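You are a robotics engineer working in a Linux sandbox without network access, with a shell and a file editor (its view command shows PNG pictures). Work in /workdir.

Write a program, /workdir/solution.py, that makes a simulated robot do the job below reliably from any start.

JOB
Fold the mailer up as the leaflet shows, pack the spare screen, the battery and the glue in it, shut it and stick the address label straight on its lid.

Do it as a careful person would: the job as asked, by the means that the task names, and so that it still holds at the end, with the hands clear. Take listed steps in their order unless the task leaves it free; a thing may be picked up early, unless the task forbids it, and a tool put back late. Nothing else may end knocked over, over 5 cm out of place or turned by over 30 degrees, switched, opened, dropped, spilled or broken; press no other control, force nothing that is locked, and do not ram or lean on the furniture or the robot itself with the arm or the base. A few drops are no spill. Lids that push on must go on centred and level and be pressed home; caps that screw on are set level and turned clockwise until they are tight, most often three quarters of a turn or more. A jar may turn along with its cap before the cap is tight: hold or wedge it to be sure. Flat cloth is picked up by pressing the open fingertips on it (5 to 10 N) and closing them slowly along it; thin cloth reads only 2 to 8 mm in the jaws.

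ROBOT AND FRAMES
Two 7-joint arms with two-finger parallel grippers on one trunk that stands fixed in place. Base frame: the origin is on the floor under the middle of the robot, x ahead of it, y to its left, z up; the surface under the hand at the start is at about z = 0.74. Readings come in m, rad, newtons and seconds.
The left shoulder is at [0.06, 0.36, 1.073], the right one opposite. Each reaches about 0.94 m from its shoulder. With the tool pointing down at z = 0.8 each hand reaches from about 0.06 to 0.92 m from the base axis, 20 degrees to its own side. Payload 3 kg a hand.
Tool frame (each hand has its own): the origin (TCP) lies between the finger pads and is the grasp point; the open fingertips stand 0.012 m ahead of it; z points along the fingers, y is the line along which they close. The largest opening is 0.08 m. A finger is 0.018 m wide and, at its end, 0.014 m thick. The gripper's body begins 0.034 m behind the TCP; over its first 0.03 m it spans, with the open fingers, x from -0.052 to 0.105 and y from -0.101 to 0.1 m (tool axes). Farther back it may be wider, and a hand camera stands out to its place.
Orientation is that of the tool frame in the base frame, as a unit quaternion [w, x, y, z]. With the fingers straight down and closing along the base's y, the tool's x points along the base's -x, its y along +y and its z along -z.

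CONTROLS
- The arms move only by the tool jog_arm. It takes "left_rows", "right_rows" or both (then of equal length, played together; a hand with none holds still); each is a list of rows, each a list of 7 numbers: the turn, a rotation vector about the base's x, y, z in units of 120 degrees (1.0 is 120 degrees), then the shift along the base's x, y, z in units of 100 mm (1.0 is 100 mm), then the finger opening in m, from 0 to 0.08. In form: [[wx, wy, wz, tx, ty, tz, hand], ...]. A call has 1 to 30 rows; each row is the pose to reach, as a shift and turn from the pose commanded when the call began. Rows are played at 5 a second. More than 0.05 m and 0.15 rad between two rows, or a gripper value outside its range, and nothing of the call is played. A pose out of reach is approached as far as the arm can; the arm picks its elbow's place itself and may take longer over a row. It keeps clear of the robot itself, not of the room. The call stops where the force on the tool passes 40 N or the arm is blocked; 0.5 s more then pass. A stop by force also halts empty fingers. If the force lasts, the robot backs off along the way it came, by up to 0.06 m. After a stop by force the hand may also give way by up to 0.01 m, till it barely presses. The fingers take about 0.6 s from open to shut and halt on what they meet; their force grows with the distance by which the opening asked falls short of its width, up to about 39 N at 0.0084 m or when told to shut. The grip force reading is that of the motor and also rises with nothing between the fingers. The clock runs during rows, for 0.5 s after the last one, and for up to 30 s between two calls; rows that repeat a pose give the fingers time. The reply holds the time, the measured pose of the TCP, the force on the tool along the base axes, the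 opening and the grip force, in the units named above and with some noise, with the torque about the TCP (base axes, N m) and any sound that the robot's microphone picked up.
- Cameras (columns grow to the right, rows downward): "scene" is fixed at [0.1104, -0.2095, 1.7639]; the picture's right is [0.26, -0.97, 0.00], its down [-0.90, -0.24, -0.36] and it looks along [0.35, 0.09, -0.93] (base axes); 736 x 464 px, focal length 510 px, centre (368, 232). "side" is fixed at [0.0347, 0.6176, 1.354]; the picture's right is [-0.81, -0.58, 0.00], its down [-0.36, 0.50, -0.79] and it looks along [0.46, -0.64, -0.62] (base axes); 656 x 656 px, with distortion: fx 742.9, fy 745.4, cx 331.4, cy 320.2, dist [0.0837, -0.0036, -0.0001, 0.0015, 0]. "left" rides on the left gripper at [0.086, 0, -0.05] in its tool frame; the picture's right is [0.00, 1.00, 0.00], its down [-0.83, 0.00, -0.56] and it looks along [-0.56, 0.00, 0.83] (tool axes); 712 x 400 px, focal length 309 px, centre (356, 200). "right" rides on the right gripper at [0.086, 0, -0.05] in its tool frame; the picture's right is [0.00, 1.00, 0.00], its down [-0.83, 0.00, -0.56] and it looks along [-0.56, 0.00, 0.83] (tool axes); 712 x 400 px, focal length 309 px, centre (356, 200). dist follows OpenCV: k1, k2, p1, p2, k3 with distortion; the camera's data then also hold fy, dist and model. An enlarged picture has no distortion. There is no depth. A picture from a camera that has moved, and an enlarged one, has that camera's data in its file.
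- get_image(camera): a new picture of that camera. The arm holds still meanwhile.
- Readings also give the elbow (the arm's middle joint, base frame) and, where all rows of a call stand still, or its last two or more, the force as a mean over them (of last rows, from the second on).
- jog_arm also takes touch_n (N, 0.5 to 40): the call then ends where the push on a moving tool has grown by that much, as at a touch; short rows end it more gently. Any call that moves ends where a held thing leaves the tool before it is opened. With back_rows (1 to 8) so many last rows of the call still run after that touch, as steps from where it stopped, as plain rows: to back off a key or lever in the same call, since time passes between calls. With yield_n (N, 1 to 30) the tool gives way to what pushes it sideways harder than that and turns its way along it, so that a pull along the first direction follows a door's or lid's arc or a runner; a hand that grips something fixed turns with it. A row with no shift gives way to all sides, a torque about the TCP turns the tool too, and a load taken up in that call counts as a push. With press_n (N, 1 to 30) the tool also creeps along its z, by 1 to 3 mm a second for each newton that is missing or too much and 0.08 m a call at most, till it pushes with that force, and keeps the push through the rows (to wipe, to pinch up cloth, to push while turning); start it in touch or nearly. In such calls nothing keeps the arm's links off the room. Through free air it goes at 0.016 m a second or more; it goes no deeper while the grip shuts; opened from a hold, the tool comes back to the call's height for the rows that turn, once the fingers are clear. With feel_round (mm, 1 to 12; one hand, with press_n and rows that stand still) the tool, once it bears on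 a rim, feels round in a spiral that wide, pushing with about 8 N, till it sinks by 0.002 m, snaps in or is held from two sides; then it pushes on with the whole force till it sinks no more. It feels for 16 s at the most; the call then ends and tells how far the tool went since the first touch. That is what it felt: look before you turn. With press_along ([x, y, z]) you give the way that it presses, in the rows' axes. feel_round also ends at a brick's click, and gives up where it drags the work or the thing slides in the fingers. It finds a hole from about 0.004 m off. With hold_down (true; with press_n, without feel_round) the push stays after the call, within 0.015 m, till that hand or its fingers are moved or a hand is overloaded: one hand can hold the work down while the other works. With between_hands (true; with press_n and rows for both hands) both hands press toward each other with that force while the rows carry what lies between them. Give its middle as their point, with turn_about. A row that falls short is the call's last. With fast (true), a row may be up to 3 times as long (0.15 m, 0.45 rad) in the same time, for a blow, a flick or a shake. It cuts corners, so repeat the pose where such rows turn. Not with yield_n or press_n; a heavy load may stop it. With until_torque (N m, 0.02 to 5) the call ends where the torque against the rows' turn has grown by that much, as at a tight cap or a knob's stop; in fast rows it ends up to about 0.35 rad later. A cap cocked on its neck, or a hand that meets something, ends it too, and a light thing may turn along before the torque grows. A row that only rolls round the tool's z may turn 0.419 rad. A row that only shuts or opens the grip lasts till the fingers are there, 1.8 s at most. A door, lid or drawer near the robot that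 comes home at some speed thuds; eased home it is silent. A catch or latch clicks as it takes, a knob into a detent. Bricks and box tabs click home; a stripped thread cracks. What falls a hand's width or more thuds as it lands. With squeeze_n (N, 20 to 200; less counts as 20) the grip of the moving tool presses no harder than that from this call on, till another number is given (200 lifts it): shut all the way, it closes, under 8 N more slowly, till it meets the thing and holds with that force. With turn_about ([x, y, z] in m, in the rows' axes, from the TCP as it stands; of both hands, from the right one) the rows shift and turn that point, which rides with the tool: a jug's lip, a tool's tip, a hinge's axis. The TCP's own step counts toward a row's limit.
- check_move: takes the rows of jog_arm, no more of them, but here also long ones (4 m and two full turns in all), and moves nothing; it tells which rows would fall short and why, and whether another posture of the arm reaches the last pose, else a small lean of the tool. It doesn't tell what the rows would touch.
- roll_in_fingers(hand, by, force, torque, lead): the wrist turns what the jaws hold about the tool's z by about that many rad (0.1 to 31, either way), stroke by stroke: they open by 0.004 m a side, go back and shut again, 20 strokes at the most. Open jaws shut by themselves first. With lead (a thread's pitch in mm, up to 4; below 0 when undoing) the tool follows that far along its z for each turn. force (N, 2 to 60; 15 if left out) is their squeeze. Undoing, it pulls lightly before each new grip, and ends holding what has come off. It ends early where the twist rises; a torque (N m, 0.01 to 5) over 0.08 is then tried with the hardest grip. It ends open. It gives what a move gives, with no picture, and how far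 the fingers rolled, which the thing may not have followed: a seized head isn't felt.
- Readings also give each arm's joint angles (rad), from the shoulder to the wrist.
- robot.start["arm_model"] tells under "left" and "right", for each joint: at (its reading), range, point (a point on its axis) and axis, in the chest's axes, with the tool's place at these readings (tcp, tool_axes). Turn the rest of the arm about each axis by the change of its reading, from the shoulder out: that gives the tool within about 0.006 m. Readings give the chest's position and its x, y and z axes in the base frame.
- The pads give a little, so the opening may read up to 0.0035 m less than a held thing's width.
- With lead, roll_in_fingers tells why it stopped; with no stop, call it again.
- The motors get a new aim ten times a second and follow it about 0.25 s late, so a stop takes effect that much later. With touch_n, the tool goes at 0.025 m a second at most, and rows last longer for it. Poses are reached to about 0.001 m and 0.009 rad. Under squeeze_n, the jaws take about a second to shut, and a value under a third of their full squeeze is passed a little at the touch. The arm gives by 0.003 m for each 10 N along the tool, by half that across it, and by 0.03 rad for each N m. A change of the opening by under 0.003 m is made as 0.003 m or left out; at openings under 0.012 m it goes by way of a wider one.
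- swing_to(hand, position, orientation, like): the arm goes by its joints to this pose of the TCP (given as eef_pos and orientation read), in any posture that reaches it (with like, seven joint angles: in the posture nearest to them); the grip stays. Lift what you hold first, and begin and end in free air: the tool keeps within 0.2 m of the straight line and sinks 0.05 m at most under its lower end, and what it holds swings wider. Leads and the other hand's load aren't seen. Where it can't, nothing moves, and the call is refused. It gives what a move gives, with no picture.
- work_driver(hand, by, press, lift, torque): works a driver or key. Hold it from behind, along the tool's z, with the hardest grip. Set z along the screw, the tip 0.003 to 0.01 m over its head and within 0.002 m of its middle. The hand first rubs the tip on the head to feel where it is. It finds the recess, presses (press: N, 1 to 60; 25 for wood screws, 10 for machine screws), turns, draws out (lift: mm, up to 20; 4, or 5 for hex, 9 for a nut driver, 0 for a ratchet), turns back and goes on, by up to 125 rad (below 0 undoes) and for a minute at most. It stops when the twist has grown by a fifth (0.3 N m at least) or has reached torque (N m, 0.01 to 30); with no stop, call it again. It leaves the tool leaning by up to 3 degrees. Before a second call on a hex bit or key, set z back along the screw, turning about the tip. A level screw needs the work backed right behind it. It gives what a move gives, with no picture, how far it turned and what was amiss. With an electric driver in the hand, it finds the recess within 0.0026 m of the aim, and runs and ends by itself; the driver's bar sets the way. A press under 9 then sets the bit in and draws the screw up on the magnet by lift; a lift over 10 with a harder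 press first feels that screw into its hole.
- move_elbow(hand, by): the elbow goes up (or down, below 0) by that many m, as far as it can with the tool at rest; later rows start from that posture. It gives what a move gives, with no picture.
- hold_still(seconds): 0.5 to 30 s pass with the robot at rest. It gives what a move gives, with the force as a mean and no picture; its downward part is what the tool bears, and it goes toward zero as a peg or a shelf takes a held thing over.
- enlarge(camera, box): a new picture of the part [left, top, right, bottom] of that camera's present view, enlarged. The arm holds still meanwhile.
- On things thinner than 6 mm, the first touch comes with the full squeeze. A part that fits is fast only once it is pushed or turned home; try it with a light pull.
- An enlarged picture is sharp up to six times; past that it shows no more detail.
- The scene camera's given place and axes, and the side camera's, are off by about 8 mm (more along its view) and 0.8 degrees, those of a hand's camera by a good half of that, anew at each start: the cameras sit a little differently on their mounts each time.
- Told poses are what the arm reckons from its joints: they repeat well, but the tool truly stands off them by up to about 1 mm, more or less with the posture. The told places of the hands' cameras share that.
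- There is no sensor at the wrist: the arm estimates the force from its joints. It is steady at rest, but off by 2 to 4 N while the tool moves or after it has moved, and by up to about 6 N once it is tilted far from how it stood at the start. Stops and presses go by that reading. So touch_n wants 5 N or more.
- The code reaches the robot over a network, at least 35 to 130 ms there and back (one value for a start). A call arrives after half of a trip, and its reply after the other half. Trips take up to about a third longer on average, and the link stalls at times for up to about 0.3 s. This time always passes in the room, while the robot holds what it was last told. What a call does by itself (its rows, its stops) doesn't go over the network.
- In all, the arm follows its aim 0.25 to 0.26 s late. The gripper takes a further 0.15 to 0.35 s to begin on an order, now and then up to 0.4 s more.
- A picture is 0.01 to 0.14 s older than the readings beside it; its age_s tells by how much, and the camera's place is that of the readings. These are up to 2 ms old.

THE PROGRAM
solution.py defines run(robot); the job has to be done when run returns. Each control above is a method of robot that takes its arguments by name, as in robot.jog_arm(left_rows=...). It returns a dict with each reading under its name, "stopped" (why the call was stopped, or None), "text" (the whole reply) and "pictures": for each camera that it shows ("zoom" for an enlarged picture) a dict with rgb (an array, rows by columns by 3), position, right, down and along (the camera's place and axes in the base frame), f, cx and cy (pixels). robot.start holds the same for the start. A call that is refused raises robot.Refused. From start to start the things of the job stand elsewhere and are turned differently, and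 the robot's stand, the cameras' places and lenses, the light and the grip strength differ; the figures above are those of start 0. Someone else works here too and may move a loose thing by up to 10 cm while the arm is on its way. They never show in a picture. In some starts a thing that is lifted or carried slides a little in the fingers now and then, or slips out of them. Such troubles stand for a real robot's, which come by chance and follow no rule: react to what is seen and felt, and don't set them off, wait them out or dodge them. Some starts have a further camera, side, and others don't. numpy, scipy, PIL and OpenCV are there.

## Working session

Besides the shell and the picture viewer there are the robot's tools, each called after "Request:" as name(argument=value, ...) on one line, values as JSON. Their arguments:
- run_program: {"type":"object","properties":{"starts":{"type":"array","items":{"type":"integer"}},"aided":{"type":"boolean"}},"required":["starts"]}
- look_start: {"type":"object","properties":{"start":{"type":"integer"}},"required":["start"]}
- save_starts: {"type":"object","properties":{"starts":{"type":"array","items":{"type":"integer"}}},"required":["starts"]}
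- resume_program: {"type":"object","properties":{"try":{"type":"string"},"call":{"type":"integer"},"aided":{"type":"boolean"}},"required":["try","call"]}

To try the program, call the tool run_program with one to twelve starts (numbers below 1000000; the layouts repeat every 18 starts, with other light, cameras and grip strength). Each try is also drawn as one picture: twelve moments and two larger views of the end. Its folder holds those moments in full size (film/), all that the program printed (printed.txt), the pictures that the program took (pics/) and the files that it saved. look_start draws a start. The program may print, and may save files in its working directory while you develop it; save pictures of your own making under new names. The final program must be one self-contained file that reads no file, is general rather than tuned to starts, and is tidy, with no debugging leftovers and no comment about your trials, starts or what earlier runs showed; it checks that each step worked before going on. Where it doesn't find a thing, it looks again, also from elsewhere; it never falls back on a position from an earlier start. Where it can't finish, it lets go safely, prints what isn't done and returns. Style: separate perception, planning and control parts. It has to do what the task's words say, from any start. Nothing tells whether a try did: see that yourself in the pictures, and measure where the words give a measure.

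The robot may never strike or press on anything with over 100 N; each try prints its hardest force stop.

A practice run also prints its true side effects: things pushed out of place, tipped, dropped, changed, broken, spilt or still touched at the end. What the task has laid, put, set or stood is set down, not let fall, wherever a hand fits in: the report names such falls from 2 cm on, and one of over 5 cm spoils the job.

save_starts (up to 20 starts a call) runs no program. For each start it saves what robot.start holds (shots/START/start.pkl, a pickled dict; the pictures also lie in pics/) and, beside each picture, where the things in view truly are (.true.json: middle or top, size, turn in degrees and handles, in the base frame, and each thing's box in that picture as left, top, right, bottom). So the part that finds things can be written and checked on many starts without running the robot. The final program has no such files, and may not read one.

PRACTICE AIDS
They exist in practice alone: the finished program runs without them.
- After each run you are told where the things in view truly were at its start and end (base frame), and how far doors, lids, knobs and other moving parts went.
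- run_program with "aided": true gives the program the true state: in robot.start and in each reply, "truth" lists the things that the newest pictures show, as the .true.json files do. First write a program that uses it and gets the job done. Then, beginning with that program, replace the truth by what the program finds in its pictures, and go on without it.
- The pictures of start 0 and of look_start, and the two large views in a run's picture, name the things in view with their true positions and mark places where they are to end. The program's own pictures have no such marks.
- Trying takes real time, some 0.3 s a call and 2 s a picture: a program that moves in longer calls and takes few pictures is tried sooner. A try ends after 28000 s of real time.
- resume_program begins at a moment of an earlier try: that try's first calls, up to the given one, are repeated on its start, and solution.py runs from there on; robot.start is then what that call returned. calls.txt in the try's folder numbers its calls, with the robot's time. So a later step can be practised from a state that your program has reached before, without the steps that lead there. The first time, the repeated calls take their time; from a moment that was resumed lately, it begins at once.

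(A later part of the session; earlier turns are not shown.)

Request:
run_program(starts=[146,147,148,149,150,151,152,153,154,155,156,162], aided=true)

```text
start 146: the program ran to its end; ended at 1447 s after 691 calls; force stops 0; side effects: none; picture: runs/254_start146/film.png
truly, at the start (base frame, m): mailer middle [0.545, -0.087, 0.741], turned -106.0 degrees; spare screen middle [0.489, 0.267, 0.748], turned -91.0 degrees; mailer inside top [0.549, -0.088, 0.743], turned -106.0 degrees; battery middle [0.759, 0.154, 0.748], turned 168.0 degrees; glue middle [0.662, 0.392, 0.749], turned 37.0 degrees; address label middle [0.553, -0.402, 0.815], turned -57.0 degrees; mailer right wall top middle [0.502, -0.238, 0.741], turned to -0.0 degrees (shut 90.0, open 0.0); mailer right outer wall middle [0.512, -0.204, 0.741], turned to -0.0 degrees (shut 90.0, open 0.0); mailer right inner wall middle [0.493, -0.272, 0.741], turned to -0.0 degrees (shut 90.0, open 0.0); mailer right front ear middle [0.439, -0.168, 0.741], turned to -0.0 degrees (shut 90.0, open 0.0); mailer left inner wall middle [0.597, 0.097, 0.741], turned to -0.0 degrees (shut 90.0, open 0.0); mailer right back ear middle [0.593, -0.211, 0.741], turned to 0.0 degrees (shut 90.0, open 0.0); label feeder middle [0.587, -0.379, 0.777], turned -57.0 degrees; mailer left wall top middle [0.588, 0.064, 0.741], turned to -0.0 degrees (shut 90.0, open 0.0); mailer front wall middle [0.467, -0.065, 0.741], turned to 0.0 degrees (shut 90.0, open 0.0); mailer left front ear middle [0.497, 0.037, 0.741], turned to -0.0 degrees (shut 90.0, open 0.0)
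truly, at the end (base frame, m): mailer middle [0.519, 0.045, 0.741], turned -92.0 degrees; spare screen middle [0.52, 0.048, 0.751], turned -92.0 degrees; mailer inside top [0.523, 0.045, 0.743], turned -92.0 degrees; battery middle [0.523, 0.047, 0.767], turned 88.0 degrees; glue middle [0.524, 0.046, 0.784], turned 88.0 degrees; address label middle [0.518, 0.023, 0.806], turned -93.0 degrees; mailer left wall top middle [0.522, 0.13, 0.807], turned to 88.8 degrees (shut 90.0, open 0.0); mailer left front ear middle [0.494, 0.131, 0.773], turned to 89.4 degrees (shut 90.0, open 0.0); mailer left outer wall middle [0.522, 0.133, 0.774], turned to 89.6 degrees (shut 90.0, open 0.0); mailer left lid wing middle [0.523, 0.12, 0.781], turned to 93.8 degrees (shut 90.0, open 0.0); mailer left inner wall middle [0.522, 0.126, 0.775], turned to 90.6 degrees (shut 90.0, open 0.0); label feeder middle [0.587, -0.379, 0.777], turned -57.0 degrees; mailer left back ear middle [0.549, 0.129, 0.772], turned to 89.4 degrees (shut 90.0, open 0.0); mailer lid middle [0.519, 0.045, 0.804], turned to 91.5 degrees (shut 90.0, open 0.0); mailer right wall top middle [0.516, -0.041, 0.807], turned to 90.0 degrees (shut 90.0, open 0.0); mailer front wall middle [0.47, 0.046, 0.774], turned to 89.2 degrees (shut 90.0, open 0.0)
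truly, parts that move: mailer right wall top turns from 90 (shut) to 0 (open) degrees: -0 at the start, -0.9 to 92.8 on the way, 90 at the end; mailer right outer wall turns from 90 (shut) to 0 (open) degrees: -0 at the start, -0.1 to 90.5 on the way, 89.6 at the end; mailer right inner wall turns from 90 (shut) to 0 (open) degrees: -0 at the start, -0 to 140.3 on the way, 89.4 at the end; mailer right front ear turns from 90 (shut) to 0 (open) degrees: -0 at the start, -43.6 to 154.6 on the way, 89.4 at the end; mailer left inner wall turns from 90 (shut) to 0 (open) degrees: -0 at the start, -0 to 140.2 on the way, 90.6 at the end; mailer right back ear turns from 90 (shut) to 0 (open) degrees: 0 at the start, -32.3 to 143.3 on the way, 89.4 at the end; mailer left wall top turns from 90 (shut) to 0 (open) degrees: -0 at the start, -0.5 to 92.5 on the way, 88.8 at the end; mailer front wall turns from 90 (shut) to 0 (open) degrees: 0 at the start, 0 to 149.9 on the way, 89.2 at the end
The mailer is folded, packed, shut and labelled.

start 147: the program ran to its end; ended at 1405 s after 645 calls; force stops 0; side effects: none; picture: runs/254_start147/film.png
truly, at the start (base frame, m): mailer middle [0.685, -0.036, 0.741], turned 130.0 degrees; spare screen middle [0.485, 0.183, 0.748], turned 38.0 degrees; mailer inside top [0.682, -0.039, 0.743], turned 130.0 degrees; battery middle [0.709, 0.174, 0.748], turned -41.0 degrees; glue middle [0.554, 0.331, 0.749], turned -89.0 degrees; address label middle [0.53, -0.467, 0.815], turned -95.0 degrees; mailer right inner wall middle [0.563, 0.112, 0.741], turned to -0.0 degrees (shut 90.0, open 0.0); mailer right wall top middle [0.585, 0.085, 0.741], turned to -0.0 degrees (shut 90.0, open 0.0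); mailer tuck flap middle [0.502, -0.188, 0.741], turned to -0.0 degrees (shut 90.0, open 0.0); mailer right front ear middle [0.679, 0.097, 0.741], turned to -0.0 degrees (shut 90.0, open 0.0); mailer lid middle [0.561, -0.139, 0.741], turned to -0.0 degrees (shut 90.0, open 0.0); mailer right outer wall middle [0.608, 0.057, 0.741], turned to -0.0 degrees (shut 90.0, open 0.0); mailer right lid wing middle [0.497, -0.061, 0.741], turned to 0.0 degrees (shut 90.0, open 0.0); mailer left lid wing middle [0.626, -0.216, 0.741], turned to 0.0 degrees (shut 90.0, open 0.0); mailer back wall middle [0.622, -0.088, 0.741], turned to -0.0 degrees (shut 90.0, open 0.0); mailer right back ear middle [0.556, -0.005, 0.741], turned to 0.0 degrees (shut 90.0, open 0.0)
truly, at the end (base frame, m): mailer middle [0.493, 0.018, 0.741], turned -92.0 degrees; spare screen middle [0.493, 0.023, 0.751], turned 88.0 degrees; mailer inside top [0.497, 0.018, 0.743], turned -92.0 degrees; battery middle [0.495, 0.02, 0.767], turned -92.0 degrees; glue middle [0.495, 0.018, 0.784], turned -93.0 degrees; address label middle [0.492, -0.002, 0.806], turned -94.0 degrees; mailer left wall top middle [0.496, 0.103, 0.807], turned to 89.5 degrees (shut 90.0, open 0.0); mailer right wall top middle [0.489, -0.067, 0.807], turned to 89.5 degrees (shut 90.0, open 0.0); mailer left front ear middle [0.468, 0.104, 0.773], turned to 89.4 degrees (shut 90.0, open 0.0); mailer left outer wall middle [0.496, 0.106, 0.774], turned to 89.6 degrees (shut 90.0, open 0.0); mailer left lid wing middle [0.497, 0.094, 0.781], turned to 92.6 degrees (shut 90.0, open 0.0); mailer left inner wall middle [0.495, 0.099, 0.775], turned to 89.9 degrees (shut 90.0, open 0.0); mailer left back ear middle [0.522, 0.102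, 0.772], turned to 89.4 degrees (shut 90.0, open 0.0); mailer right outer wall middle [0.489, -0.071, 0.774], turned to 89.6 degrees (shut 90.0, open 0.0); mailer right front ear middle [0.461, -0.066, 0.773], turned to 89.4 degrees (shut 90.0, open 0.0); mailer right lid wing middle [0.492, -0.058, 0.781], turned to 93.1 degrees (shut 90.0, open 0.0)
truly, parts that move: mailer right inner wall turns from 90 (shut) to 0 (open) degrees: -0 at the start, -0 to 136.4 on the way, 89.8 at the end; mailer right wall top turns from 90 (shut) to 0 (open) degrees: -0 at the start, -1.1 to 91.6 on the way, 89.5 at the end; mailer tuck flap turns from 90 (shut) to 0 (open) degrees: -0 at the start, -0.1 to 110.3 on the way, 88.1 at the end; mailer right front ear turns from 90 (shut) to 0 (open) degrees: -0 at the start, -46.4 to 155.6 on the way, 89.4 at the end; mailer lid turns from 90 (shut) to 0 (open) degrees: -0 at the start, -103.4 to 91.5 on the way, 91.5 at the end; mailer right outer wall turns from 90 (shut) to 0 (open) degrees: -0 at the start, -0.1 to 90.5 on the way, 89.6 at the end; mailer right lid wing turns from 90 (shut) to 0 (open) degrees: 0 at the start, 0 to 157.3 on the way, 93.1 at the end; mailer left lid wing turns from 90 (shut) to 0 (open) degrees: 0 at the start, 0 to 157.3 on the way, 92.6 at the end
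The mailer is folded, packed, shut and labelled.

start 148: the program ran to its end; ended at 1321 s after 600 calls; force stops 0; side effects: none; picture: runs/254_start148/film.png
truly, at the start (base frame, m): mailer middle [0.56, -0.055, 0.741], turned -9.0 degrees; spare screen middle [0.46, 0.245, 0.748], turned 136.0 degrees; mailer inside top [0.56, -0.051, 0.743], turned -9.0 degrees; battery middle [0.589, 0.327, 0.748], turned 67.0 degrees; glue middle [0.672, 0.209, 0.749], turned -19.0 degrees; address label middle [0.508, -0.436, 0.815], turned -61.0 degrees; mailer front wall middle [0.547, -0.135, 0.741], turned to 0.0 degrees (shut 90.0, open 0.0); mailer tuck flap middle [0.596, 0.18, 0.741], turned to -0.0 degrees (shut 90.0, open 0.0); mailer left front ear middle [0.443, -0.118, 0.741], turned to -0.0 degrees (shut 90.0, open 0.0); label feeder middle [0.544, -0.416, 0.777], turned -61.0 degrees; mailer right front ear middle [0.653, -0.15, 0.741], turned to -0.0 degrees (shut 90.0, open 0.0); mailer left outer wall middle [0.44, -0.037, 0.741], turned to -0.0 degrees (shut 90.0, open 0.0); mailer lid middle [0.584, 0.104, 0.741], turned to -0.0 degrees (shut 90.0, open 0.0); mailer left wall top middle [0.405, -0.031, 0.741], turned to -0.0 degrees (shut 90.0, open 0.0); mailer left lid wing middle [0.485, 0.119, 0.741], turned to 0.0 degrees (shut 90.0, open 0.0); mailer right lid wing middle [0.684, 0.089, 0.741], turned to 0.0 degrees (shut 90.0, open 0.0)
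truly, at the end (base frame, m): mailer middle [0.483, 0.017, 0.741], turned -91.0 degrees; spare screen middle [0.485, 0.021, 0.751], turned 88.0 degrees; mailer inside top [0.487, 0.017, 0.743], turned -91.0 degrees; battery middle [0.485, 0.018, 0.767], turned 90.0 degrees; glue middle [0.483, 0.015, 0.784], turned -91.0 degrees; address label middle [0.484, -0.005, 0.806], turned -92.0 degrees; mailer left wall top middle [0.483, 0.102, 0.807], turned to 89.1 degrees (shut 90.0, open 0.0); mailer right wall top middle [0.482, -0.068, 0.807], turned to 89.7 degrees (shut 90.0, open 0.0); mailer left outer wall middle [0.483, 0.105, 0.774], turned to 89.6 degrees (shut 90.0, open 0.0); label feeder middle [0.543, -0.416, 0.777], turned -60.0 degrees; mailer left lid wing middle [0.485, 0.093, 0.781], turned to 92.5 degrees (shut 90.0, open 0.0); mailer left front ear middle [0.455, 0.102, 0.773], turned to 89.4 degrees (shut 90.0, open 0.0); mailer left inner wall middle [0.483, 0.098, 0.775], turned to 90.2 degrees (shut 90.0, open 0.0); mailer left back ear middle [0.51, 0.102, 0.772], turned to 89.4 degrees (shut 90.0, open 0.0); mailer right outer wall middle [0.482, -0.072, 0.774], turned to 89.6 degrees (shut 90.0, open 0.0); mailer right lid wing middle [0.484, -0.06, 0.781], turned to 91.6 degrees (shut 90.0, open 0.0)
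truly, parts that move: mailer front wall turns from 90 (shut) to 0 (open) degrees: 0 at the start, 0 to 150.4 on the way, 89.2 at the end; mailer tuck flap turns from 90 (shut) to 0 (open) degrees: -0 at the start, -0.1 to 109.1 on the way, 88.1 at the end; mailer left front ear turns from 90 (shut) to 0 (open) degrees: -0 at the start, -56.1 to 150.7 on the way, 89.4 at the end; mailer right front ear turns from 90 (shut) to 0 (open) degrees: -0 at the start, -44.5 to 153.8 on the way, 89.4 at the end; mailer left outer wall turns from 90 (shut) to 0 (open) degrees: -0 at the start, -0.1 to 90.5 on the way, 89.6 at the end; mailer lid turns from 90 (shut) to 0 (open) degrees: -0 at the start, -104.1 to 91.5 on the way, 91.5 at the end; mailer left wall top turns from 90 (shut) to 0 (open) degrees: -0 at the start, -0.6 to 92.4 on the way, 89.1 at the end; mailer left lid wing turns from 90 (shut) to 0 (open) degrees: 0 at the start, 0 to 155.8 on the way, 92.5 at the end
The mailer is folded, packed, shut and labelled.

start 149: the program ran to its end; ended at 1378 s after 661 calls; force stops 0; side effects: none; picture: runs/254_start149/film.png
truly, at the start (base frame, m): mailer middle [0.67, -0.112, 0.741], turned 68.0 degrees; spare screen middle [0.399, 0.184, 0.748], turned -177.0 degrees; mailer inside top [0.666, -0.111, 0.743], turned 68.0 degrees; battery middle [0.572, 0.224, 0.748], turned 61.0 degrees; glue middle [0.724, 0.252, 0.749], turned 98.0 degrees; address label middle [0.579, -0.385, 0.815], turned -112.0 degrees; label feeder middle [0.616, -0.4, 0.777], turned -112.0 degrees; mailer left inner wall middle [0.598, -0.29, 0.741], turned to -0.0 degrees (shut 90.0, open 0.0); mailer left wall top middle [0.611, -0.257, 0.741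], turned to -0.0 degrees (shut 90.0, open 0.0); mailer left back ear middle [0.556, -0.181, 0.741], turned to 0.0 degrees (shut 90.0, open 0.0); mailer left outer wall middle [0.625, -0.224, 0.741], turned to -0.0 degrees (shut 90.0, open 0.0); mailer right lid wing middle [0.559, 0.042, 0.741], turned to 0.0 degrees (shut 90.0, open 0.0); mailer left lid wing middle [0.483, -0.145, 0.741], turned to 0.0 degrees (shut 90.0, open 0.0); mailer right inner wall middle [0.742, 0.066, 0.741], turned to -0.0 degrees (shut 90.0, open 0.0); mailer right back ear middle [0.636, 0.017, 0.741], turned to 0.0 degrees (shut 90.0, open 0.0); mailer left front ear middle [0.704, -0.241, 0.741], turned to -0.0 degrees (shut 90.0, open 0.0)
truly, at the end (base frame, m): mailer middle [0.489, 0.03, 0.741], turned -89.0 degrees; spare screen middle [0.489, 0.032, 0.751], turned 91.0 degrees; mailer inside top [0.493, 0.03, 0.743], turned -89.0 degrees; battery middle [0.491, 0.03, 0.767], turned 91.0 degrees; glue middle [0.492, 0.029, 0.784], turned 91.0 degrees; address label middle [0.492, 0.01, 0.806], turned -90.0 degrees; mailer left wall top middle [0.488, 0.115, 0.807], turned to 90.0 degrees (shut 90.0, open 0.0); mailer left outer wall middle [0.488, 0.119, 0.774], turned to 89.6 degrees (shut 90.0, open 0.0); mailer left lid wing middle [0.49, 0.105, 0.781], turned to 93.8 degrees (shut 90.0, open 0.0); mailer left front ear middle [0.46, 0.115, 0.773], turned to 89.4 degrees (shut 90.0, open 0.0); mailer left inner wall middle [0.488, 0.111, 0.775], turned to 89.3 degrees (shut 90.0, open 0.0); mailer right wall top middle [0.49, -0.055, 0.806], turned to 91.5 degrees (shut 90.0, open 0.0); mailer left back ear middle [0.515, 0.115, 0.772], turned to 89.4 degrees (shut 90.0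, open 0.0); mailer lid middle [0.489, 0.03, 0.804], turned to 91.5 degrees (shut 90.0, open 0.0); label feeder middle [0.616, -0.4, 0.777], turned -112.0 degrees; mailer right outer wall middle [0.49, -0.058, 0.774], turned to 89.6 degrees (shut 90.0, open 0.0)
truly, parts that move: mailer left inner wall turns from 90 (shut) to 0 (open) degrees: -0 at the start, -0 to 140.2 on the way, 89.3 at the end; mailer left wall top turns from 90 (shut) to 0 (open) degrees: -0 at the start, -0.5 to 93.1 on the way, 90 at the end; mailer left back ear turns from 90 (shut) to 0 (open) degrees: 0 at the start, -36.2 to 144.6 on the way, 89.4 at the end; mailer left outer wall turns from 90 (shut) to 0 (open) degrees: -0 at the start, -0.1 to 90.5 on the way, 89.6 at the end; mailer right lid wing turns from 90 (shut) to 0 (open) degrees: 0 at the start, 0 to 155 on the way, 91.9 at the end; mailer left lid wing turns from 90 (shut) to 0 (open) degrees: 0 at the start, 0 to 158.1 on the way, 93.8 at the end; mailer right inner wall turns from 90 (shut) to 0 (open) degrees: -0 at the start, -0 to 140.3 on the way, 87.8 at the end; mailer right back ear turns from 90 (shut) to 0 (open) degrees: 0 at the start, -36.2 to 147.6 on the way, 89.4 at the end
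The mailer is folded, packed, shut and labelled.

start 150: the program ran to its end; ended at 1393 s after 674 calls; force stops 0; side effects: none; picture: runs/254_start150/film.png
truly, at the start (base frame, m): mailer middle [0.531, -0.107, 0.741], turned -126.0 degrees; spare screen middle [0.491, 0.115, 0.748], turned -160.0 degrees; mailer inside top [0.534, -0.109, 0.743], turned -126.0 degrees; battery middle [0.584, 0.305, 0.748], turned 9.0 degrees; glue middle [0.658, 0.202, 0.749], turned 57.0 degrees; address label middle [0.657, -0.429, 0.815], turned -108.0 degrees; mailer right outer wall middle [0.459, -0.204, 0.741], turned to -0.0 degrees (shut 90.0, open 0.0); mailer left inner wall middle [0.644, 0.048, 0.741], turned to -0.0 degrees (shut 90.0, open 0.0); mailer right back ear middle [0.532, -0.24, 0.741], turned to 0.0 degrees (shut 90.0, open 0.0); mailer right wall top middle [0.438, -0.233, 0.741], turned to -0.0 degrees (shut 90.0, open 0.0); mailer left front ear middle [0.529, 0.026, 0.741], turned to -0.0 degrees (shut 90.0, open 0.0); mailer right front ear middle [0.403, -0.145, 0.741], turned to -0.0 degrees (shut 90.0, open 0.0); mailer back wall middle [0.596, -0.155, 0.741], turned to -0.0 degrees (shut 90.0, open 0.0); mailer left wall top middle [0.624, 0.02, 0.741], turned to -0.0 degrees (shut 90.0, open 0.0); mailer right inner wall middle [0.417, -0.261, 0.741], turned to -0.0 degrees (shut 90.0, open 0.0); mailer front wall middle [0.465, -0.059, 0.741], turned to 0.0 degrees (shut 90.0, open 0.0)
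truly, at the end (base frame, m): mailer middle [0.488, 0.022, 0.741], turned -90.0 degrees; spare screen middle [0.488, 0.024, 0.751], turned -90.0 degrees; mailer inside top [0.492, 0.022, 0.743], turned -90.0 degrees; battery middle [0.489, 0.022, 0.767], turned -90.0 degrees; glue middle [0.489, 0.02, 0.784], turned 91.0 degrees; address label middle [0.491, 0.001, 0.806], turned -91.0 degrees; mailer left wall top middle [0.487, 0.108, 0.807], turned to 89.7 degrees (shut 90.0, open 0.0); mailer right wall top middle [0.488, -0.063, 0.806], turned to 90.7 degrees (shut 90.0, open 0.0); mailer left outer wall middle [0.487, 0.111, 0.774], turned to 89.6 degrees (shut 90.0, open 0.0); mailer left lid wing middle [0.489, 0.098, 0.781], turned to 93.3 degrees (shut 90.0, open 0.0); mailer left front ear middle [0.459, 0.107, 0.773], turned to 89.4 degrees (shut 90.0, open 0.0); mailer left inner wall middle [0.487, 0.104, 0.775], turned to 89.6 degrees (shut 90.0, open 0.0); mailer left back ear middle [0.514, 0.108, 0.772], turned to 89.4 degrees (shut 90.0, open 0.0); mailer right outer wall middle [0.488, -0.066, 0.774], turned to 89.6 degrees (shut 90.0, open 0.0); mailer right front ear middle [0.46, -0.063, 0.773], turned to 89.4 degrees (shut 90.0, open 0.0); mailer right lid wing middle [0.49, -0.055, 0.781], turned to 90.0 degrees (shut 90.0, open 0.0)
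truly, parts that move: mailer right outer wall turns from 90 (shut) to 0 (open) degrees: -0 at the start, -0.1 to 90.5 on the way, 89.6 at the end; mailer left inner wall turns from 90 (shut) to 0 (open) degrees: -0 at the start, -0 to 140.4 on the way, 89.6 at the end; mailer right back ear turns from 90 (shut) to 0 (open) degrees: 0 at the start, -34.9 to 144.1 on the way, 89.4 at the end; mailer right wall top turns from 90 (shut) to 0 (open) degrees: -0 at the start, -1 to 92.8 on the way, 90.7 at the end; mailer left front ear turns from 90 (shut) to 0 (open) degrees: -0 at the start, -55.5 to 150.4 on the way, 89.4 at the end; mailer right front ear turns from 90 (shut) to 0 (open) degrees: -0 at the start, -46.3 to 155.9 on the way, 89.4 at the end; mailer back wall turns from 90 (shut) to 0 (open) degrees: -0 at the start, -0 to 149.8 on the way, 91.2 at the end; mailer left wall top turns from 90 (shut) to 0 (open) degrees: -0 at the start, -0.5 to 92.6 on the way, 89.7 at the end
The mailer is folded, packed, shut and labelled.

start 151: the program ran to its end; ended at 1318 s after 628 calls; force stops 0; side effects: none; picture: runs/254_start151/film.png
truly, at the start (base frame, m): mailer middle [0.464, -0.197, 0.741], turned -74.0 degrees; spare screen middle [0.684, 0.207, 0.748], turned 54.0 degrees; mailer inside top [0.467, -0.196, 0.743], turned -74.0 degrees; battery middle [0.449, 0.296, 0.748], turned -163.0 degrees; glue middle [0.647, 0.076, 0.749], turned -172.0 degrees; address label middle [0.628, -0.396, 0.815], turned -88.0 degrees; mailer right outer wall middle [0.497, -0.313, 0.741], turned to -0.0 degrees (shut 90.0, open 0.0); mailer right back ear middle [0.57, -0.277, 0.741], turned to 0.0 degrees (shut 90.0, open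 0.0); mailer right wall top middle [0.508, -0.348, 0.741], turned to -0.0 degrees (shut 90.0, open 0.0); mailer right inner wall middle [0.517, -0.381, 0.741], turned to -0.0 degrees (shut 90.0, open 0.0); mailer right front ear middle [0.417, -0.322, 0.741], turned to -0.0 degrees (shut 90.0, open 0.0); mailer back wall middle [0.542, -0.174, 0.741], turned to -0.0 degrees (shut 90.0, open 0.0); label feeder middle [0.668, -0.394, 0.777], turned -88.0 degrees; mailer right lid wing middle [0.646, -0.249, 0.741], turned to 0.0 degrees (shut 90.0, open 0.0); mailer front wall middle [0.386, -0.22, 0.741], turned to 0.0 degrees (shut 90.0, open 0.0); mailer lid middle [0.619, -0.152, 0.741], turned to -0.0 degrees (shut 90.0, open 0.0)
truly, at the end (base frame, m): mailer middle [0.489, 0.026, 0.741], turned -88.0 degrees; spare screen middle [0.489, 0.029, 0.751], turned 91.0 degrees; mailer inside top [0.492, 0.027, 0.743], turned -88.0 degrees; battery middle [0.489, 0.027, 0.767], turned -89.0 degrees; glue middle [0.489, 0.026, 0.784], turned 92.0 degrees; address label middle [0.489, 0.004, 0.806], turned -89.0 degrees; mailer left wall top middle [0.486, 0.112, 0.807], turned to 90.0 degrees (shut 90.0, open 0.0); mailer left outer wall middle [0.486, 0.115, 0.774], turned to 89.6 degrees (shut 90.0, open 0.0); mailer left lid wing middle [0.488, 0.103, 0.781], turned to 90.8 degrees (shut 90.0, open 0.0); mailer left front ear middle [0.458, 0.111, 0.773], turned to 89.4 degrees (shut 90.0, open 0.0); mailer left inner wall middle [0.486, 0.108, 0.775], turned to 89.4 degrees (shut 90.0, open 0.0); mailer right wall top middle [0.491, -0.059, 0.807], turned to 88.6 degrees (shut 90.0, open 0.0); mailer left back ear middle [0.513, 0.112, 0.772], turned to 89.4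 degrees (shut 90.0, open 0.0); mailer lid middle [0.489, 0.026, 0.804], turned to 91.5 degrees (shut 90.0, open 0.0); mailer right outer wall middle [0.491, -0.062, 0.774], turned to 89.6 degrees (shut 90.0, open 0.0); mailer right front ear middle [0.463, -0.059, 0.773], turned to 89.4 degrees (shut 90.0, open 0.0)
truly, parts that move: mailer right outer wall turns from 90 (shut) to 0 (open) degrees: -0 at the start, -0.1 to 90.5 on the way, 89.6 at the end; mailer right back ear turns from 90 (shut) to 0 (open) degrees: 0 at the start, -35.1 to 145.7 on the way, 89.4 at the end; mailer right wall top turns from 90 (shut) to 0 (open) degrees: -0 at the start, -0.9 to 91 on the way, 88.6 at the end; mailer right inner wall turns from 90 (shut) to 0 (open) degrees: -0 at the start, -0 to 139.7 on the way, 90.7 at the end; mailer right front ear turns from 90 (shut) to 0 (open) degrees: -0 at the start, -47.6 to 155.4 on the way, 89.4 at the end; mailer back wall turns from 90 (shut) to 0 (open) degrees: -0 at the start, -0 to 149.9 on the way, 91.2 at the end; mailer right lid wing turns from 90 (shut) to 0 (open) degrees: 0 at the start, 0 to 155.7 on the way, 90.8 at the end; mailer front wall turns from 90 (shut) to 0 (open) degrees: 0 at the start, 0 to 151.3 on the way, 89.2 at the end
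The mailer is folded, packed, shut and labelled.

start 152: the program ran to its end; ended at 1324 s after 624 calls; force stops 0; side effects: none; picture: runs/254_start152/film.png
truly, at the start (base frame, m): mailer middle [0.467, -0.15, 0.741], turned -29.0 degrees; spare screen middle [0.279, 0.196, 0.748], turned 94.0 degrees; mailer inside top [0.469, -0.147, 0.743], turned -29.0 degrees; battery middle [0.417, 0.206, 0.748], turned 31.0 degrees; glue middle [0.527, 0.197, 0.749], turned -110.0 degrees; address label middle [0.402, -0.449, 0.815], turned -104.0 degrees; mailer leaflet middle [0.794, -0.222, 0.873], turned -92.0 degrees; mailer tuck flap middle [0.58, 0.058, 0.741], turned to -0.0 degrees (shut 90.0, open 0.0); mailer right inner wall middle [0.635, -0.242, 0.741], turned to -0.0 degrees (shut 90.0, open 0.0); mailer right wall top middle [0.604, -0.225, 0.741], turned to -0.0 degrees (shut 90.0, open 0.0); mailer right front ear middle [0.522, -0.271, 0.741], turned to -0.0 degrees (shut 90.0, open 0.0); mailer right outer wall middle [0.573, -0.208, 0.741], turned to -0.0 degrees (shut 90.0, open 0.0); mailer lid middle [0.544, -0.009, 0.741], turned to -0.0 degrees (shut 90.0, open 0.0); mailer left lid wing middle [0.455, 0.039, 0.741], turned to 0.0 degrees (shut 90.0, open 0.0); label feeder middle [0.442, -0.459, 0.777], turned -104.0 degrees; mailer right back ear middle [0.598, -0.131, 0.741], turned to 0.0 degrees (shut 90.0, open 0.0)
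truly, at the end (base frame, m): mailer middle [0.443, 0.012, 0.741], turned -90.0 degrees; spare screen middle [0.444, 0.013, 0.751], turned 89.0 degrees; mailer inside top [0.447, 0.012, 0.743], turned -90.0 degrees; battery middle [0.445, 0.01, 0.767], turned 91.0 degrees; glue middle [0.445, 0.009, 0.784], turned -90.0 degrees; address label middle [0.446, -0.008, 0.806], turned -90.0 degrees; mailer left wall top middle [0.444, 0.097, 0.807], turned to 89.9 degrees (shut 90.0, open 0.0); mailer right wall top middle [0.443, -0.073, 0.806], turned to 90.9 degrees (shut 90.0, open 0.0); mailer left lid wing middle [0.446, 0.089, 0.781], turned to 89.1 degrees (shut 90.0, open 0.0); mailer left outer wall middle [0.444, 0.1, 0.774], turned to 89.6 degrees (shut 90.0, open 0.0); mailer left inner wall middle [0.444, 0.093, 0.775], turned to 89.4 degrees (shut 90.0, open 0.0); mailer left back ear middle [0.471, 0.097, 0.772], turned to 89.4 degrees (shut 90.0, open 0.0); mailer left front ear middle [0.416, 0.097, 0.773], turned to 89.4 degrees (shut 90.0, open 0.0); label feeder middle [0.442, -0.459, 0.777], turned -104.0 degrees; mailer right outer wall middle [0.443, -0.077, 0.774], turned to 89.6 degrees (shut 90.0, open 0.0); mailer right lid wing middle [0.445, -0.065, 0.781], turned to 91.6 degrees (shut 90.0, open 0.0)
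truly, parts that move: mailer tuck flap turns from 90 (shut) to 0 (open) degrees: -0 at the start, -0.1 to 107.8 on the way, 88.1 at the end; mailer right inner wall turns from 90 (shut) to 0 (open) degrees: -0 at the start, -0 to 140.7 on the way, 88.5 at the end; mailer right wall top turns from 90 (shut) to 0 (open) degrees: -0 at the start, -1.2 to 93 on the way, 90.9 at the end; mailer right front ear turns from 90 (shut) to 0 (open) degrees: -0 at the start, -48.4 to 154.9 on the way, 89.4 at the end; mailer right outer wall turns from 90 (shut) to 0 (open) degrees: -0 at the start, -0.1 to 90.5 on the way, 89.6 at the end; mailer lid turns from 90 (shut) to 0 (open) degrees: -0 at the start, -104.5 to 91.5 on the way, 91.5 at the end; mailer left lid wing turns from 90 (shut) to 0 (open) degrees: 0 at the start, 0 to 153.9 on the way, 89.1 at the end; mailer right back ear turns from 90 (shut) to 0 (open) degrees: 0 at the start, -39.2 to 138.9 on the way, 89.4 at the end
The mailer is folded, packed, shut and labelled.

start 153: the program ran to its end; ended at 1436 s after 702 calls; force stops 0; side effects: none; picture: runs/254_start153/film.png
truly, at the start (base frame, m): mailer middle [0.473, -0.016, 0.741], turned 127.0 degrees; spare screen middle [0.601, 0.173, 0.748], turned -12.0 degrees; mailer inside top [0.47, -0.018, 0.743], turned 127.0 degrees; battery middle [0.47, 0.315, 0.748], turned 137.0 degrees; glue middle [0.648, 0.372, 0.749], turned -92.0 degrees; address label middle [0.606, -0.382, 0.815], turned -84.0 degrees; mailer left inner wall middle [0.59, -0.168, 0.741], turned to -0.0 degrees (shut 90.0, open 0.0); mailer left wall top middle [0.568, -0.14, 0.741], turned to -0.0 degrees (shut 90.0, open 0.0); mailer left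 outer wall middle [0.547, -0.112, 0.741], turned to -0.0 degrees (shut 90.0, open 0.0); label feeder middle [0.646, -0.378, 0.777], turned -84.0 degrees; mailer right front ear middle [0.472, 0.117, 0.741], turned to -0.0 degrees (shut 90.0, open 0.0); mailer left back ear middle [0.474, -0.149, 0.741], turned to 0.0 degrees (shut 90.0, open 0.0); mailer left front ear middle [0.601, -0.052, 0.741], turned to -0.0 degrees (shut 90.0, open 0.0); mailer leaflet middle [0.864, -0.149, 0.873], turned -81.0 degrees; mailer right inner wall middle [0.357, 0.137, 0.741], turned to -0.0 degrees (shut 90.0, open 0.0); mailer right wall top middle [0.378, 0.109, 0.741], turned to -0.0 degrees (shut 90.0, open 0.0)
truly, at the end (base frame, m): mailer middle [0.489, 0.014, 0.741], turned -93.0 degrees; spare screen middle [0.489, 0.017, 0.751], turned -93.0 degrees; mailer inside top [0.493, 0.014, 0.743], turned -93.0 degrees; battery middle [0.491, 0.015, 0.767], turned 86.0 degrees; glue middle [0.491, 0.015, 0.784], turned -94.0 degrees; address label middle [0.488, -0.007, 0.806], turned -95.0 degrees; mailer left wall top middle [0.494, 0.099, 0.807], turned to 87.3 degrees (shut 90.0, open 0.0); mailer right wall top middle [0.484, -0.071, 0.807], turned to 90.0 degrees (shut 90.0, open 0.0); mailer left front ear middle [0.466, 0.1, 0.773], turned to 89.4 degrees (shut 90.0, open 0.0); mailer left outer wall middle [0.494, 0.102, 0.774], turned to 89.6 degrees (shut 90.0, open 0.0); mailer left lid wing middle [0.495, 0.09, 0.781], turned to 91.9 degrees (shut 90.0, open 0.0); mailer left inner wall middle [0.493, 0.095, 0.775], turned to 92.0 degrees (shut 90.0, open 0.0); mailer left back ear middle [0.521, 0.097, 0.772], turned to 89.4 degrees (shut 90.0, open 0.0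); mailer right outer wall middle [0.484, -0.075, 0.774], turned to 89.6 degrees (shut 90.0, open 0.0); mailer right lid wing middle [0.487, -0.063, 0.781], turned to 90.5 degrees (shut 90.0, open 0.0); mailer right front ear middle [0.456, -0.07, 0.773], turned to 89.4 degrees (shut 90.0, open 0.0)
truly, parts that move: mailer left inner wall turns from 90 (shut) to 0 (open) degrees: -0 at the start, -0 to 140.4 on the way, 92 at the end; mailer left wall top turns from 90 (shut) to 0 (open) degrees: -0 at the start, -0.5 to 91.6 on the way, 87.3 at the end; mailer left outer wall turns from 90 (shut) to 0 (open) degrees: -0 at the start, -0.2 to 90.5 on the way, 89.6 at the end; mailer right front ear turns from 90 (shut) to 0 (open) degrees: -0 at the start, -43.3 to 154.9 on the way, 89.4 at the end; mailer left back ear turns from 90 (shut) to 0 (open) degrees: 0 at the start, -44.4 to 152.7 on the way, 89.4 at the end; mailer left front ear turns from 90 (shut) to 0 (open) degrees: -0 at the start, -57.7 to 153.4 on the way, 89.4 at the end; mailer right inner wall turns from 90 (shut) to 0 (open) degrees: -0 at the start, -0 to 140 on the way, 89.4 at the end; mailer right wall top turns from 90 (shut) to 0 (open) degrees: -0 at the start, -1 to 92.7 on the way, 90 at the end
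The mailer is folded, packed, shut and labelled.

start 154: the program ran to its end; ended at 1486 s after 703 calls; force stops 0; side effects: none; picture: runs/254_start154/film.png
truly, at the start (base frame, m): mailer middle [0.455, 0.001, 0.741], turned -151.0 degrees; spare screen middle [0.39, 0.249, 0.748], turned -26.0 degrees; mailer inside top [0.457, -0.002, 0.743], turned -151.0 degrees; battery middle [0.448, 0.439, 0.748], turned 153.0 degrees; glue middle [0.692, 0.268, 0.749], turned -177.0 degrees; address label middle [0.389, -0.336, 0.815], turned -65.0 degrees; mailer leaflet middle [0.84, -0.047, 0.873], turned -86.0 degrees; mailer left lid wing middle [0.621, -0.092, 0.741], turned to 0.0 degrees (shut 90.0, open 0.0); mailer tuck flap middle [0.569, -0.207, 0.741], turned to -0.0 degrees (shut 90.0, open 0.0); mailer lid middle [0.533, -0.14, 0.741], turned to -0.0 degrees (shut 90.0, open 0.0); mailer left back ear middle [0.587, -0.018, 0.741], turned to 0.0 degrees (shut 90.0, open 0.0); mailer back wall middle [0.495, -0.07, 0.741], turned to -0.0 degrees (shut 90.0, open 0.0); sealed ampelvo carton middle [0.867, 0.485, 0.791], turned -93.0 degrees; mailer left front ear middle [0.51, 0.123, 0.741], turned to -0.0 degrees (shut 90.0, open 0.0); mailer left outer wall middle [0.562, 0.059, 0.741], turned to -0.0 degrees (shut 90.0, open 0.0); mailer left wall top middle [0.593, 0.077, 0.741], turned to -0.0 degrees (shut 90.0, open 0.0)
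truly, at the end (base frame, m): mailer middle [0.48, 0.148, 0.741], turned -89.0 degrees; spare screen middle [0.481, 0.152, 0.751], turned -89.0 degrees; mailer inside top [0.484, 0.148, 0.743], turned -89.0 degrees; battery middle [0.482, 0.152, 0.767], turned 91.0 degrees; glue middle [0.484, 0.148, 0.784], turned 92.0 degrees; address label middle [0.481, 0.127, 0.806], turned -89.0 degrees; mailer left wall top middle [0.479, 0.233, 0.806], turned to 90.6 degrees (shut 90.0, open 0.0); mailer lid middle [0.481, 0.148, 0.804], turned to 91.5 degrees (shut 90.0, open 0.0); mailer left lid wing middle [0.481, 0.224, 0.781], turned to 92.5 degrees (shut 90.0, open 0.0); label feeder middle [0.426, -0.319, 0.777], turned -65.0 degrees; mailer left outer wall middle [0.479, 0.236, 0.774], turned to 89.6 degrees (shut 90.0, open 0.0); mailer left inner wall middle [0.479, 0.229, 0.775], turned to 88.8 degrees (shut 90.0, open 0.0); mailer left front ear middle [0.451, 0.232, 0.773], turned to 89.4 degrees (shut 90.0, open 0.0); mailer left back ear middle [0.506, 0.233, 0.772], turned to 89.4 degrees (shut 90.0, open 0.0); mailer front wall middle [0.431, 0.147, 0.774], turned to 89.3 degrees (shut 90.0, open 0.0); mailer tuck flap middle [0.434, 0.147, 0.773], turned to 88.1 degrees (shut 90.0, open 0.0)
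truly, parts that move: mailer left lid wing turns from 90 (shut) to 0 (open) degrees: 0 at the start, 0 to 158.9 on the way, 92.5 at the end; mailer tuck flap turns from 90 (shut) to 0 (open) degrees: -0 at the start, -0 to 109.9 on the way, 88.1 at the end; mailer lid turns from 90 (shut) to 0 (open) degrees: -0 at the start, -102.3 to 91.5 on the way, 91.5 at the end; mailer left back ear turns from 90 (shut) to 0 (open) degrees: 0 at the start, -36.5 to 142.8 on the way, 89.4 at the end; mailer back wall turns from 90 (shut) to 0 (open) degrees: -0 at the start, -0.1 to 150.2 on the way, 91.1 at the end; mailer left front ear turns from 90 (shut) to 0 (open) degrees: -0 at the start, -54 to 149.6 on the way, 89.4 at the end; mailer left outer wall turns from 90 (shut) to 0 (open) degrees: -0 at the start, -0.1 to 90.5 on the way, 89.6 at the end; mailer left wall top turns from 90 (shut) to 0 (open) degrees: -0 at the start, -1 to 93.5 on the way, 90.6 at the end
The mailer is folded, packed, shut and labelled.

start 155: the program ran to its end; ended at 1378 s after 657 calls; force stops 0; side effects: none; picture: runs/254_start155/film.png
truly, at the start (base frame, m): mailer middle [0.534, 0.073, 0.741], turned -117.0 degrees; spare screen middle [0.478, 0.383, 0.748], turned -152.0 degrees; mailer inside top [0.537, 0.071, 0.743], turned -117.0 degrees; battery middle [0.749, 0.369, 0.748], turned -127.0 degrees; glue middle [0.65, 0.398, 0.749], turned -78.0 degrees; address label middle [0.608, -0.403, 0.815], turned -68.0 degrees; mailer right wall top middle [0.464, -0.067, 0.741], turned to -0.0 degrees (shut 90.0, open 0.0); mailer right outer wall middle [0.48, -0.035, 0.741], turned to -0.0 degrees (shut 90.0, open 0.0); mailer right inner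 wall middle [0.448, -0.098, 0.741], turned to -0.0 degrees (shut 90.0, open 0.0); mailer right back ear middle [0.558, -0.058, 0.741], turned to 0.0 degrees (shut 90.0, open 0.0); mailer right front ear middle [0.415, 0.014, 0.741], turned to -0.0 degrees (shut 90.0, open 0.0); mailer left front ear middle [0.51, 0.204, 0.741], turned to -0.0 degrees (shut 90.0, open 0.0); mailer right lid wing middle [0.633, -0.089, 0.741], turned to 0.0 degrees (shut 90.0, open 0.0); mailer back wall middle [0.607, 0.036, 0.741], turned to -0.0 degrees (shut 90.0, open 0.0); mailer front wall middle [0.461, 0.109, 0.741], turned to 0.0 degrees (shut 90.0, open 0.0); mailer left wall top middle [0.604, 0.213, 0.741], turned to -0.0 degrees (shut 90.0, open 0.0)
truly, at the end (base frame, m): mailer middle [0.49, 0.016, 0.741], turned -91.0 degrees; spare screen middle [0.491, 0.017, 0.751], turned -91.0 degrees; mailer inside top [0.494, 0.016, 0.743], turned -91.0 degrees; battery middle [0.491, 0.014, 0.767], turned -93.0 degrees; glue middle [0.494, 0.013, 0.784], turned -92.0 degrees; address label middle [0.489, -0.008, 0.806], turned -93.0 degrees; mailer left wall top middle [0.492, 0.101, 0.807], turned to 88.7 degrees (shut 90.0, open 0.0); mailer right wall top middle [0.487, -0.069, 0.807], turned to 88.8 degrees (shut 90.0, open 0.0); mailer left outer wall middle [0.492, 0.105, 0.774], turned to 89.6 degrees (shut 90.0, open 0.0); mailer left front ear middle [0.464, 0.102, 0.773], turned to 89.4 degrees (shut 90.0, open 0.0); mailer left lid wing middle [0.494, 0.092, 0.781], turned to 93.2 degrees (shut 90.0, open 0.0); mailer left inner wall middle [0.492, 0.097, 0.775], turned to 90.6 degrees (shut 90.0, open 0.0); mailer left back ear middle [0.519, 0.1, 0.772], turned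 to 89.4 degrees (shut 90.0, open 0.0); mailer right outer wall middle [0.487, -0.072, 0.774], turned to 89.6 degrees (shut 90.0, open 0.0); mailer right front ear middle [0.46, -0.068, 0.773], turned to 89.4 degrees (shut 90.0, open 0.0); mailer right lid wing middle [0.49, -0.06, 0.781], turned to 92.6 degrees (shut 90.0, open 0.0)
truly, parts that move: mailer right wall top turns from 90 (shut) to 0 (open) degrees: -0 at the start, -1.2 to 91.1 on the way, 88.8 at the end; mailer right outer wall turns from 90 (shut) to 0 (open) degrees: -0 at the start, -0.1 to 90.4 on the way, 89.6 at the end; mailer right inner wall turns from 90 (shut) to 0 (open) degrees: -0 at the start, -0 to 140.1 on the way, 90.6 at the end; mailer right back ear turns from 90 (shut) to 0 (open) degrees: 0 at the start, -37.7 to 145.3 on the way, 89.4 at the end; mailer right front ear turns from 90 (shut) to 0 (open) degrees: -0 at the start, -39.7 to 152.2 on the way, 89.4 at the end; mailer left front ear turns from 90 (shut) to 0 (open) degrees: -0 at the start, -53.1 to 150.1 on the way, 89.4 at the end; mailer right lid wing turns from 90 (shut) to 0 (open) degrees: 0 at the start, 0 to 157.6 on the way, 92.6 at the end; mailer back wall turns from 90 (shut) to 0 (open) degrees: -0 at the start, -0 to 150.5 on the way, 91.2 at the end
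Drawing back, as a move was cut short: stopped in row 1 (left hand): the held thing left the tool
The mailer is folded, packed, shut and labelled.

start 156: the program ran to its end; ended at 1408 s after 666 calls; force stops 0; side effects: none; picture: runs/254_start156/film.png
truly, at the start (base frame, m): mailer middle [0.465, -0.097, 0.741], turned -114.0 degrees; spare screen middle [0.432, 0.197, 0.748], turned 148.0 degrees; mailer inside top [0.469, -0.099, 0.743], turned -114.0 degrees; battery middle [0.435, 0.334, 0.748], turned 138.0 degrees; glue middle [0.598, 0.205, 0.749], turned 23.0 degrees; address label middle [0.615, -0.414, 0.815], turned -86.0 degrees; mailer left inner wall middle [0.544, 0.078, 0.741], turned to -0.0 degrees (shut 90.0, open 0.0); mailer right back ear middle [0.495, -0.227, 0.741], turned to 0.0 degrees (shut 90.0, open 0.0); mailer right lid wing middle [0.571, -0.254, 0.741], turned to 0.0 degrees (shut 90.0, open 0.0); mailer left wall top middle [0.529, 0.046, 0.741], turned to -0.0 degrees (shut 90.0, open 0.0); mailer back wall middle [0.54, -0.13, 0.741], turned to -0.0 degrees (shut 90.0, open 0.0); mailer lid middle [0.613, -0.163, 0.741], turned to -0.0 degrees (shut 90.0, open 0.0); mailer right outer wall middle [0.416, -0.207, 0.741], turned to -0.0 degrees (shut 90.0, open 0.0); mailer right wall top middle [0.401, -0.24, 0.741], turned to -0.0 degrees (shut 90.0, open 0.0); mailer right inner wall middle [0.387, -0.272, 0.741], turned to -0.0 degrees (shut 90.0, open 0.0); mailer left outer wall middle [0.515, 0.014, 0.741], turned to -0.0 degrees (shut 90.0, open 0.0)
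truly, at the end (base frame, m): mailer middle [0.483, 0.028, 0.741], turned -88.0 degrees; spare screen middle [0.484, 0.029, 0.751], turned 91.0 degrees; mailer inside top [0.487, 0.028, 0.743], turned -88.0 degrees; battery middle [0.484, 0.028, 0.767], turned 91.0 degrees; glue middle [0.486, 0.026, 0.784], turned 92.0 degrees; address label middle [0.487, 0.006, 0.806], turned -88.0 degrees; mailer left wall top middle [0.481, 0.113, 0.807], turned to 89.5 degrees (shut 90.0, open 0.0); mailer left outer wall middle [0.481, 0.116, 0.774], turned to 89.6 degrees (shut 90.0, open 0.0); mailer left lid wing middle [0.483, 0.104, 0.781], turned to 92.9 degrees (shut 90.0, open 0.0); mailer left front ear middle [0.453, 0.112, 0.773], turned to 89.4 degrees (shut 90.0, open 0.0); mailer left inner wall middle [0.481, 0.109, 0.775], turned to 89.9 degrees (shut 90.0, open 0.0); mailer right wall top middle [0.486, -0.057, 0.806], turned to 90.6 degrees (shut 90.0, open 0.0); mailer left back ear middle [0.508, 0.114, 0.772], turned to 89.4 degrees (shut 90.0, open 0.0); mailer lid middle [0.484, 0.028, 0.804], turned to 91.5 degrees (shut 90.0, open 0.0); mailer right outer wall middle [0.486, -0.061, 0.774], turned to 89.6 degrees (shut 90.0, open 0.0); mailer right front ear middle [0.458, -0.058, 0.773], turned to 89.4 degrees (shut 90.0, open 0.0)
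truly, parts that move: mailer left inner wall turns from 90 (shut) to 0 (open) degrees: -0 at the start, -0 to 140.7 on the way, 89.9 at the end; mailer right back ear turns from 90 (shut) to 0 (open) degrees: 0 at the start, -35.1 to 146.5 on the way, 89.4 at the end; mailer right lid wing turns from 90 (shut) to 0 (open) degrees: 0 at the start, 0 to 154.5 on the way, 91.3 at the end; mailer left wall top turns from 90 (shut) to 0 (open) degrees: -0 at the start, -1.2 to 92.1 on the way, 89.5 at the end; mailer back wall turns from 90 (shut) to 0 (open) degrees: -0 at the start, -0.1 to 149.9 on the way, 91.2 at the end; mailer lid turns from 90 (shut) to 0 (open) degrees: -0 at the start, -104.1 to 91.5 on the way, 91.5 at the end; mailer right outer wall turns from 90 (shut) to 0 (open) degrees: -0 at the start, -0.1 to 90.5 on the way, 89.6 at the end; mailer right wall top turns from 90 (shut) to 0 (open) degrees: -0 at the start, -1 to 93.1 on the way, 90.6 at the end
The mailer is folded, packed, shut and labelled.

start 162: the program ran to its end; ended at 1484 s after 694 calls; force stops 0; side effects: none; picture: runs/254_start162/film.png
truly, at the start (base frame, m): mailer middle [0.383, -0.259, 0.741], turned -79.0 degrees; spare screen middle [0.617, 0.084, 0.748], turned 152.0 degrees; mailer inside top [0.387, -0.258, 0.743], turned -79.0 degrees; battery middle [0.368, 0.312, 0.748], turned -76.0 degrees; glue middle [0.512, 0.228, 0.749], turned -170.0 degrees; address label middle [0.559, -0.475, 0.815], turned -72.0 degrees; mailer right back ear middle [0.482, -0.348, 0.741], turned to 0.0 degrees (shut 90.0, open 0.0); mailer back wall middle [0.463, -0.243, 0.741], turned to -0.0 degrees (shut 90.0, open 0.0); mailer right lid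 wing middle [0.56, -0.327, 0.741], turned to 0.0 degrees (shut 90.0, open 0.0); mailer lid middle [0.542, -0.228, 0.741], turned to -0.0 degrees (shut 90.0, open 0.0); mailer right outer wall middle [0.406, -0.378, 0.741], turned to -0.0 degrees (shut 90.0, open 0.0); label feeder middle [0.598, -0.463, 0.777], turned -72.0 degrees; mailer right wall top middle [0.413, -0.413, 0.741], turned to -0.0 degrees (shut 90.0, open 0.0); mailer right inner wall middle [0.419, -0.447, 0.741], turned to -0.0 degrees (shut 90.0, open 0.0); mailer tuck flap middle [0.616, -0.214, 0.741], turned to -0.0 degrees (shut 90.0, open 0.0); mailer left back ear middle [0.441, -0.139, 0.741], turned to 0.0 degrees (shut 90.0, open 0.0)
truly, at the end (base frame, m): mailer middle [0.484, 0.039, 0.741], turned -88.0 degrees; spare screen middle [0.486, 0.039, 0.751], turned 93.0 degrees; mailer inside top [0.488, 0.039, 0.743], turned -88.0 degrees; battery middle [0.487, 0.038, 0.767], turned -87.0 degrees; glue middle [0.486, 0.037, 0.784], turned 92.0 degrees; address label middle [0.486, 0.02, 0.806], turned -89.0 degrees; mailer left wall top middle [0.481, 0.124, 0.807], turned to 89.8 degrees (shut 90.0, open 0.0); mailer left outer wall middle [0.481, 0.127, 0.774], turned to 89.6 degrees (shut 90.0, open 0.0); mailer left lid wing middle [0.483, 0.113, 0.781], turned to 95.8 degrees (shut 90.0, open 0.0); mailer left front ear middle [0.453, 0.123, 0.773], turned to 89.4 degrees (shut 90.0, open 0.0); mailer left inner wall middle [0.481, 0.12, 0.775], turned to 89.6 degrees (shut 90.0, open 0.0); mailer left back ear middle [0.508, 0.125, 0.772], turned to 89.4 degrees (shut 90.0, open 0.0); mailer right wall top middle [0.488, -0.047, 0.806], turned to 91.1 degrees (shut 90.0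, open 0.0); mailer lid middle [0.485, 0.039, 0.804], turned to 91.5 degrees (shut 90.0, open 0.0); mailer right outer wall middle [0.488, -0.05, 0.774], turned to 89.6 degrees (shut 90.0, open 0.0); mailer right front ear middle [0.46, -0.048, 0.773], turned to 89.4 degrees (shut 90.0, open 0.0)
truly, parts that move: mailer right back ear turns from 90 (shut) to 0 (open) degrees: 0 at the start, -31.1 to 149.3 on the way, 89.4 at the end; mailer back wall turns from 90 (shut) to 0 (open) degrees: -0 at the start, -0.1 to 149 on the way, 91.2 at the end; mailer right lid wing turns from 90 (shut) to 0 (open) degrees: 0 at the start, 0 to 155 on the way, 90.5 at the end; mailer lid turns from 90 (shut) to 0 (open) degrees: -0 at the start, -104.2 to 91.5 on the way, 91.5 at the end; mailer right outer wall turns from 90 (shut) to 0 (open) degrees: -0 at the start, -0.1 to 90.5 on the way, 89.6 at the end; mailer right wall top turns from 90 (shut) to 0 (open) degrees: -0 at the start, -1.1 to 94.3 on the way, 91.1 at the end; mailer right inner wall turns from 90 (shut) to 0 (open) degrees: -0 at the start, -0 to 139.8 on the way, 88.3 at the end; mailer tuck flap turns from 90 (shut) to 0 (open) degrees: -0 at the start, -0.1 to 108.3 on the way, 88.1 at the end
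The mailer is folded, packed, shut and labelled.
```

```bash
cd /workdir; python3 exp/brief2.py | cut -c1-420
```

```text
== 254_start146  | 4 laid [ 1. -1.] 0.6 | The mailer is folded, packed, shut and labelled.
== 254_start147  | 4 laid [-1. -0.] -1.1 | The mailer is folded, packed, shut and labelled.
== 254_start148  | 4 laid [1. 0.] -0.5 | The mailer is folded, packed, shut and labelled.
== 254_start149 #550 glue moved 78 | 3 laid [-1.  2.] 0.7 | The mailer is folded, packed, shut and labelled.
== 254_start150  | 3 laid [1. 2.] 0.2 | The mailer is folded, packed, shut and labelled.
== 254_start151  | 4 laid [ 2. -1.] 1.1 | The mailer is folded, packed, shut and labelled.
== 254_start152  | 3 laid [-1.  2.] 1.2 | The mailer is folded, packed, shut and labelled.
== 254_start153  | 4 laid [-1. -0.] -1.2 | The mailer is folded, packed, shut and labelled.
== 254_start154 AGAIN carry_by_corners@173 | 4 laid [-1. -1.] 0.8 | The mailer is folded, packed, shut and labelled.
== 254_start155 withdraw#16 | 4 laid [ 2. -1.] -0.9 | The mailer is folded, packed, shut and labelled.
== 254_start156 #21 battery moved 91 | 3 laid [1. 2.] 1.7 | The mailer is folded, packed, shut and labelled.
== 254_start162 #41 glue moved 72; AGAIN fold_tuck@463; AGAIN fold_wing left@483 | 3 laid [-1. -1.] 0.2 | The mailer is folded, packed, shut and labelled.
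```

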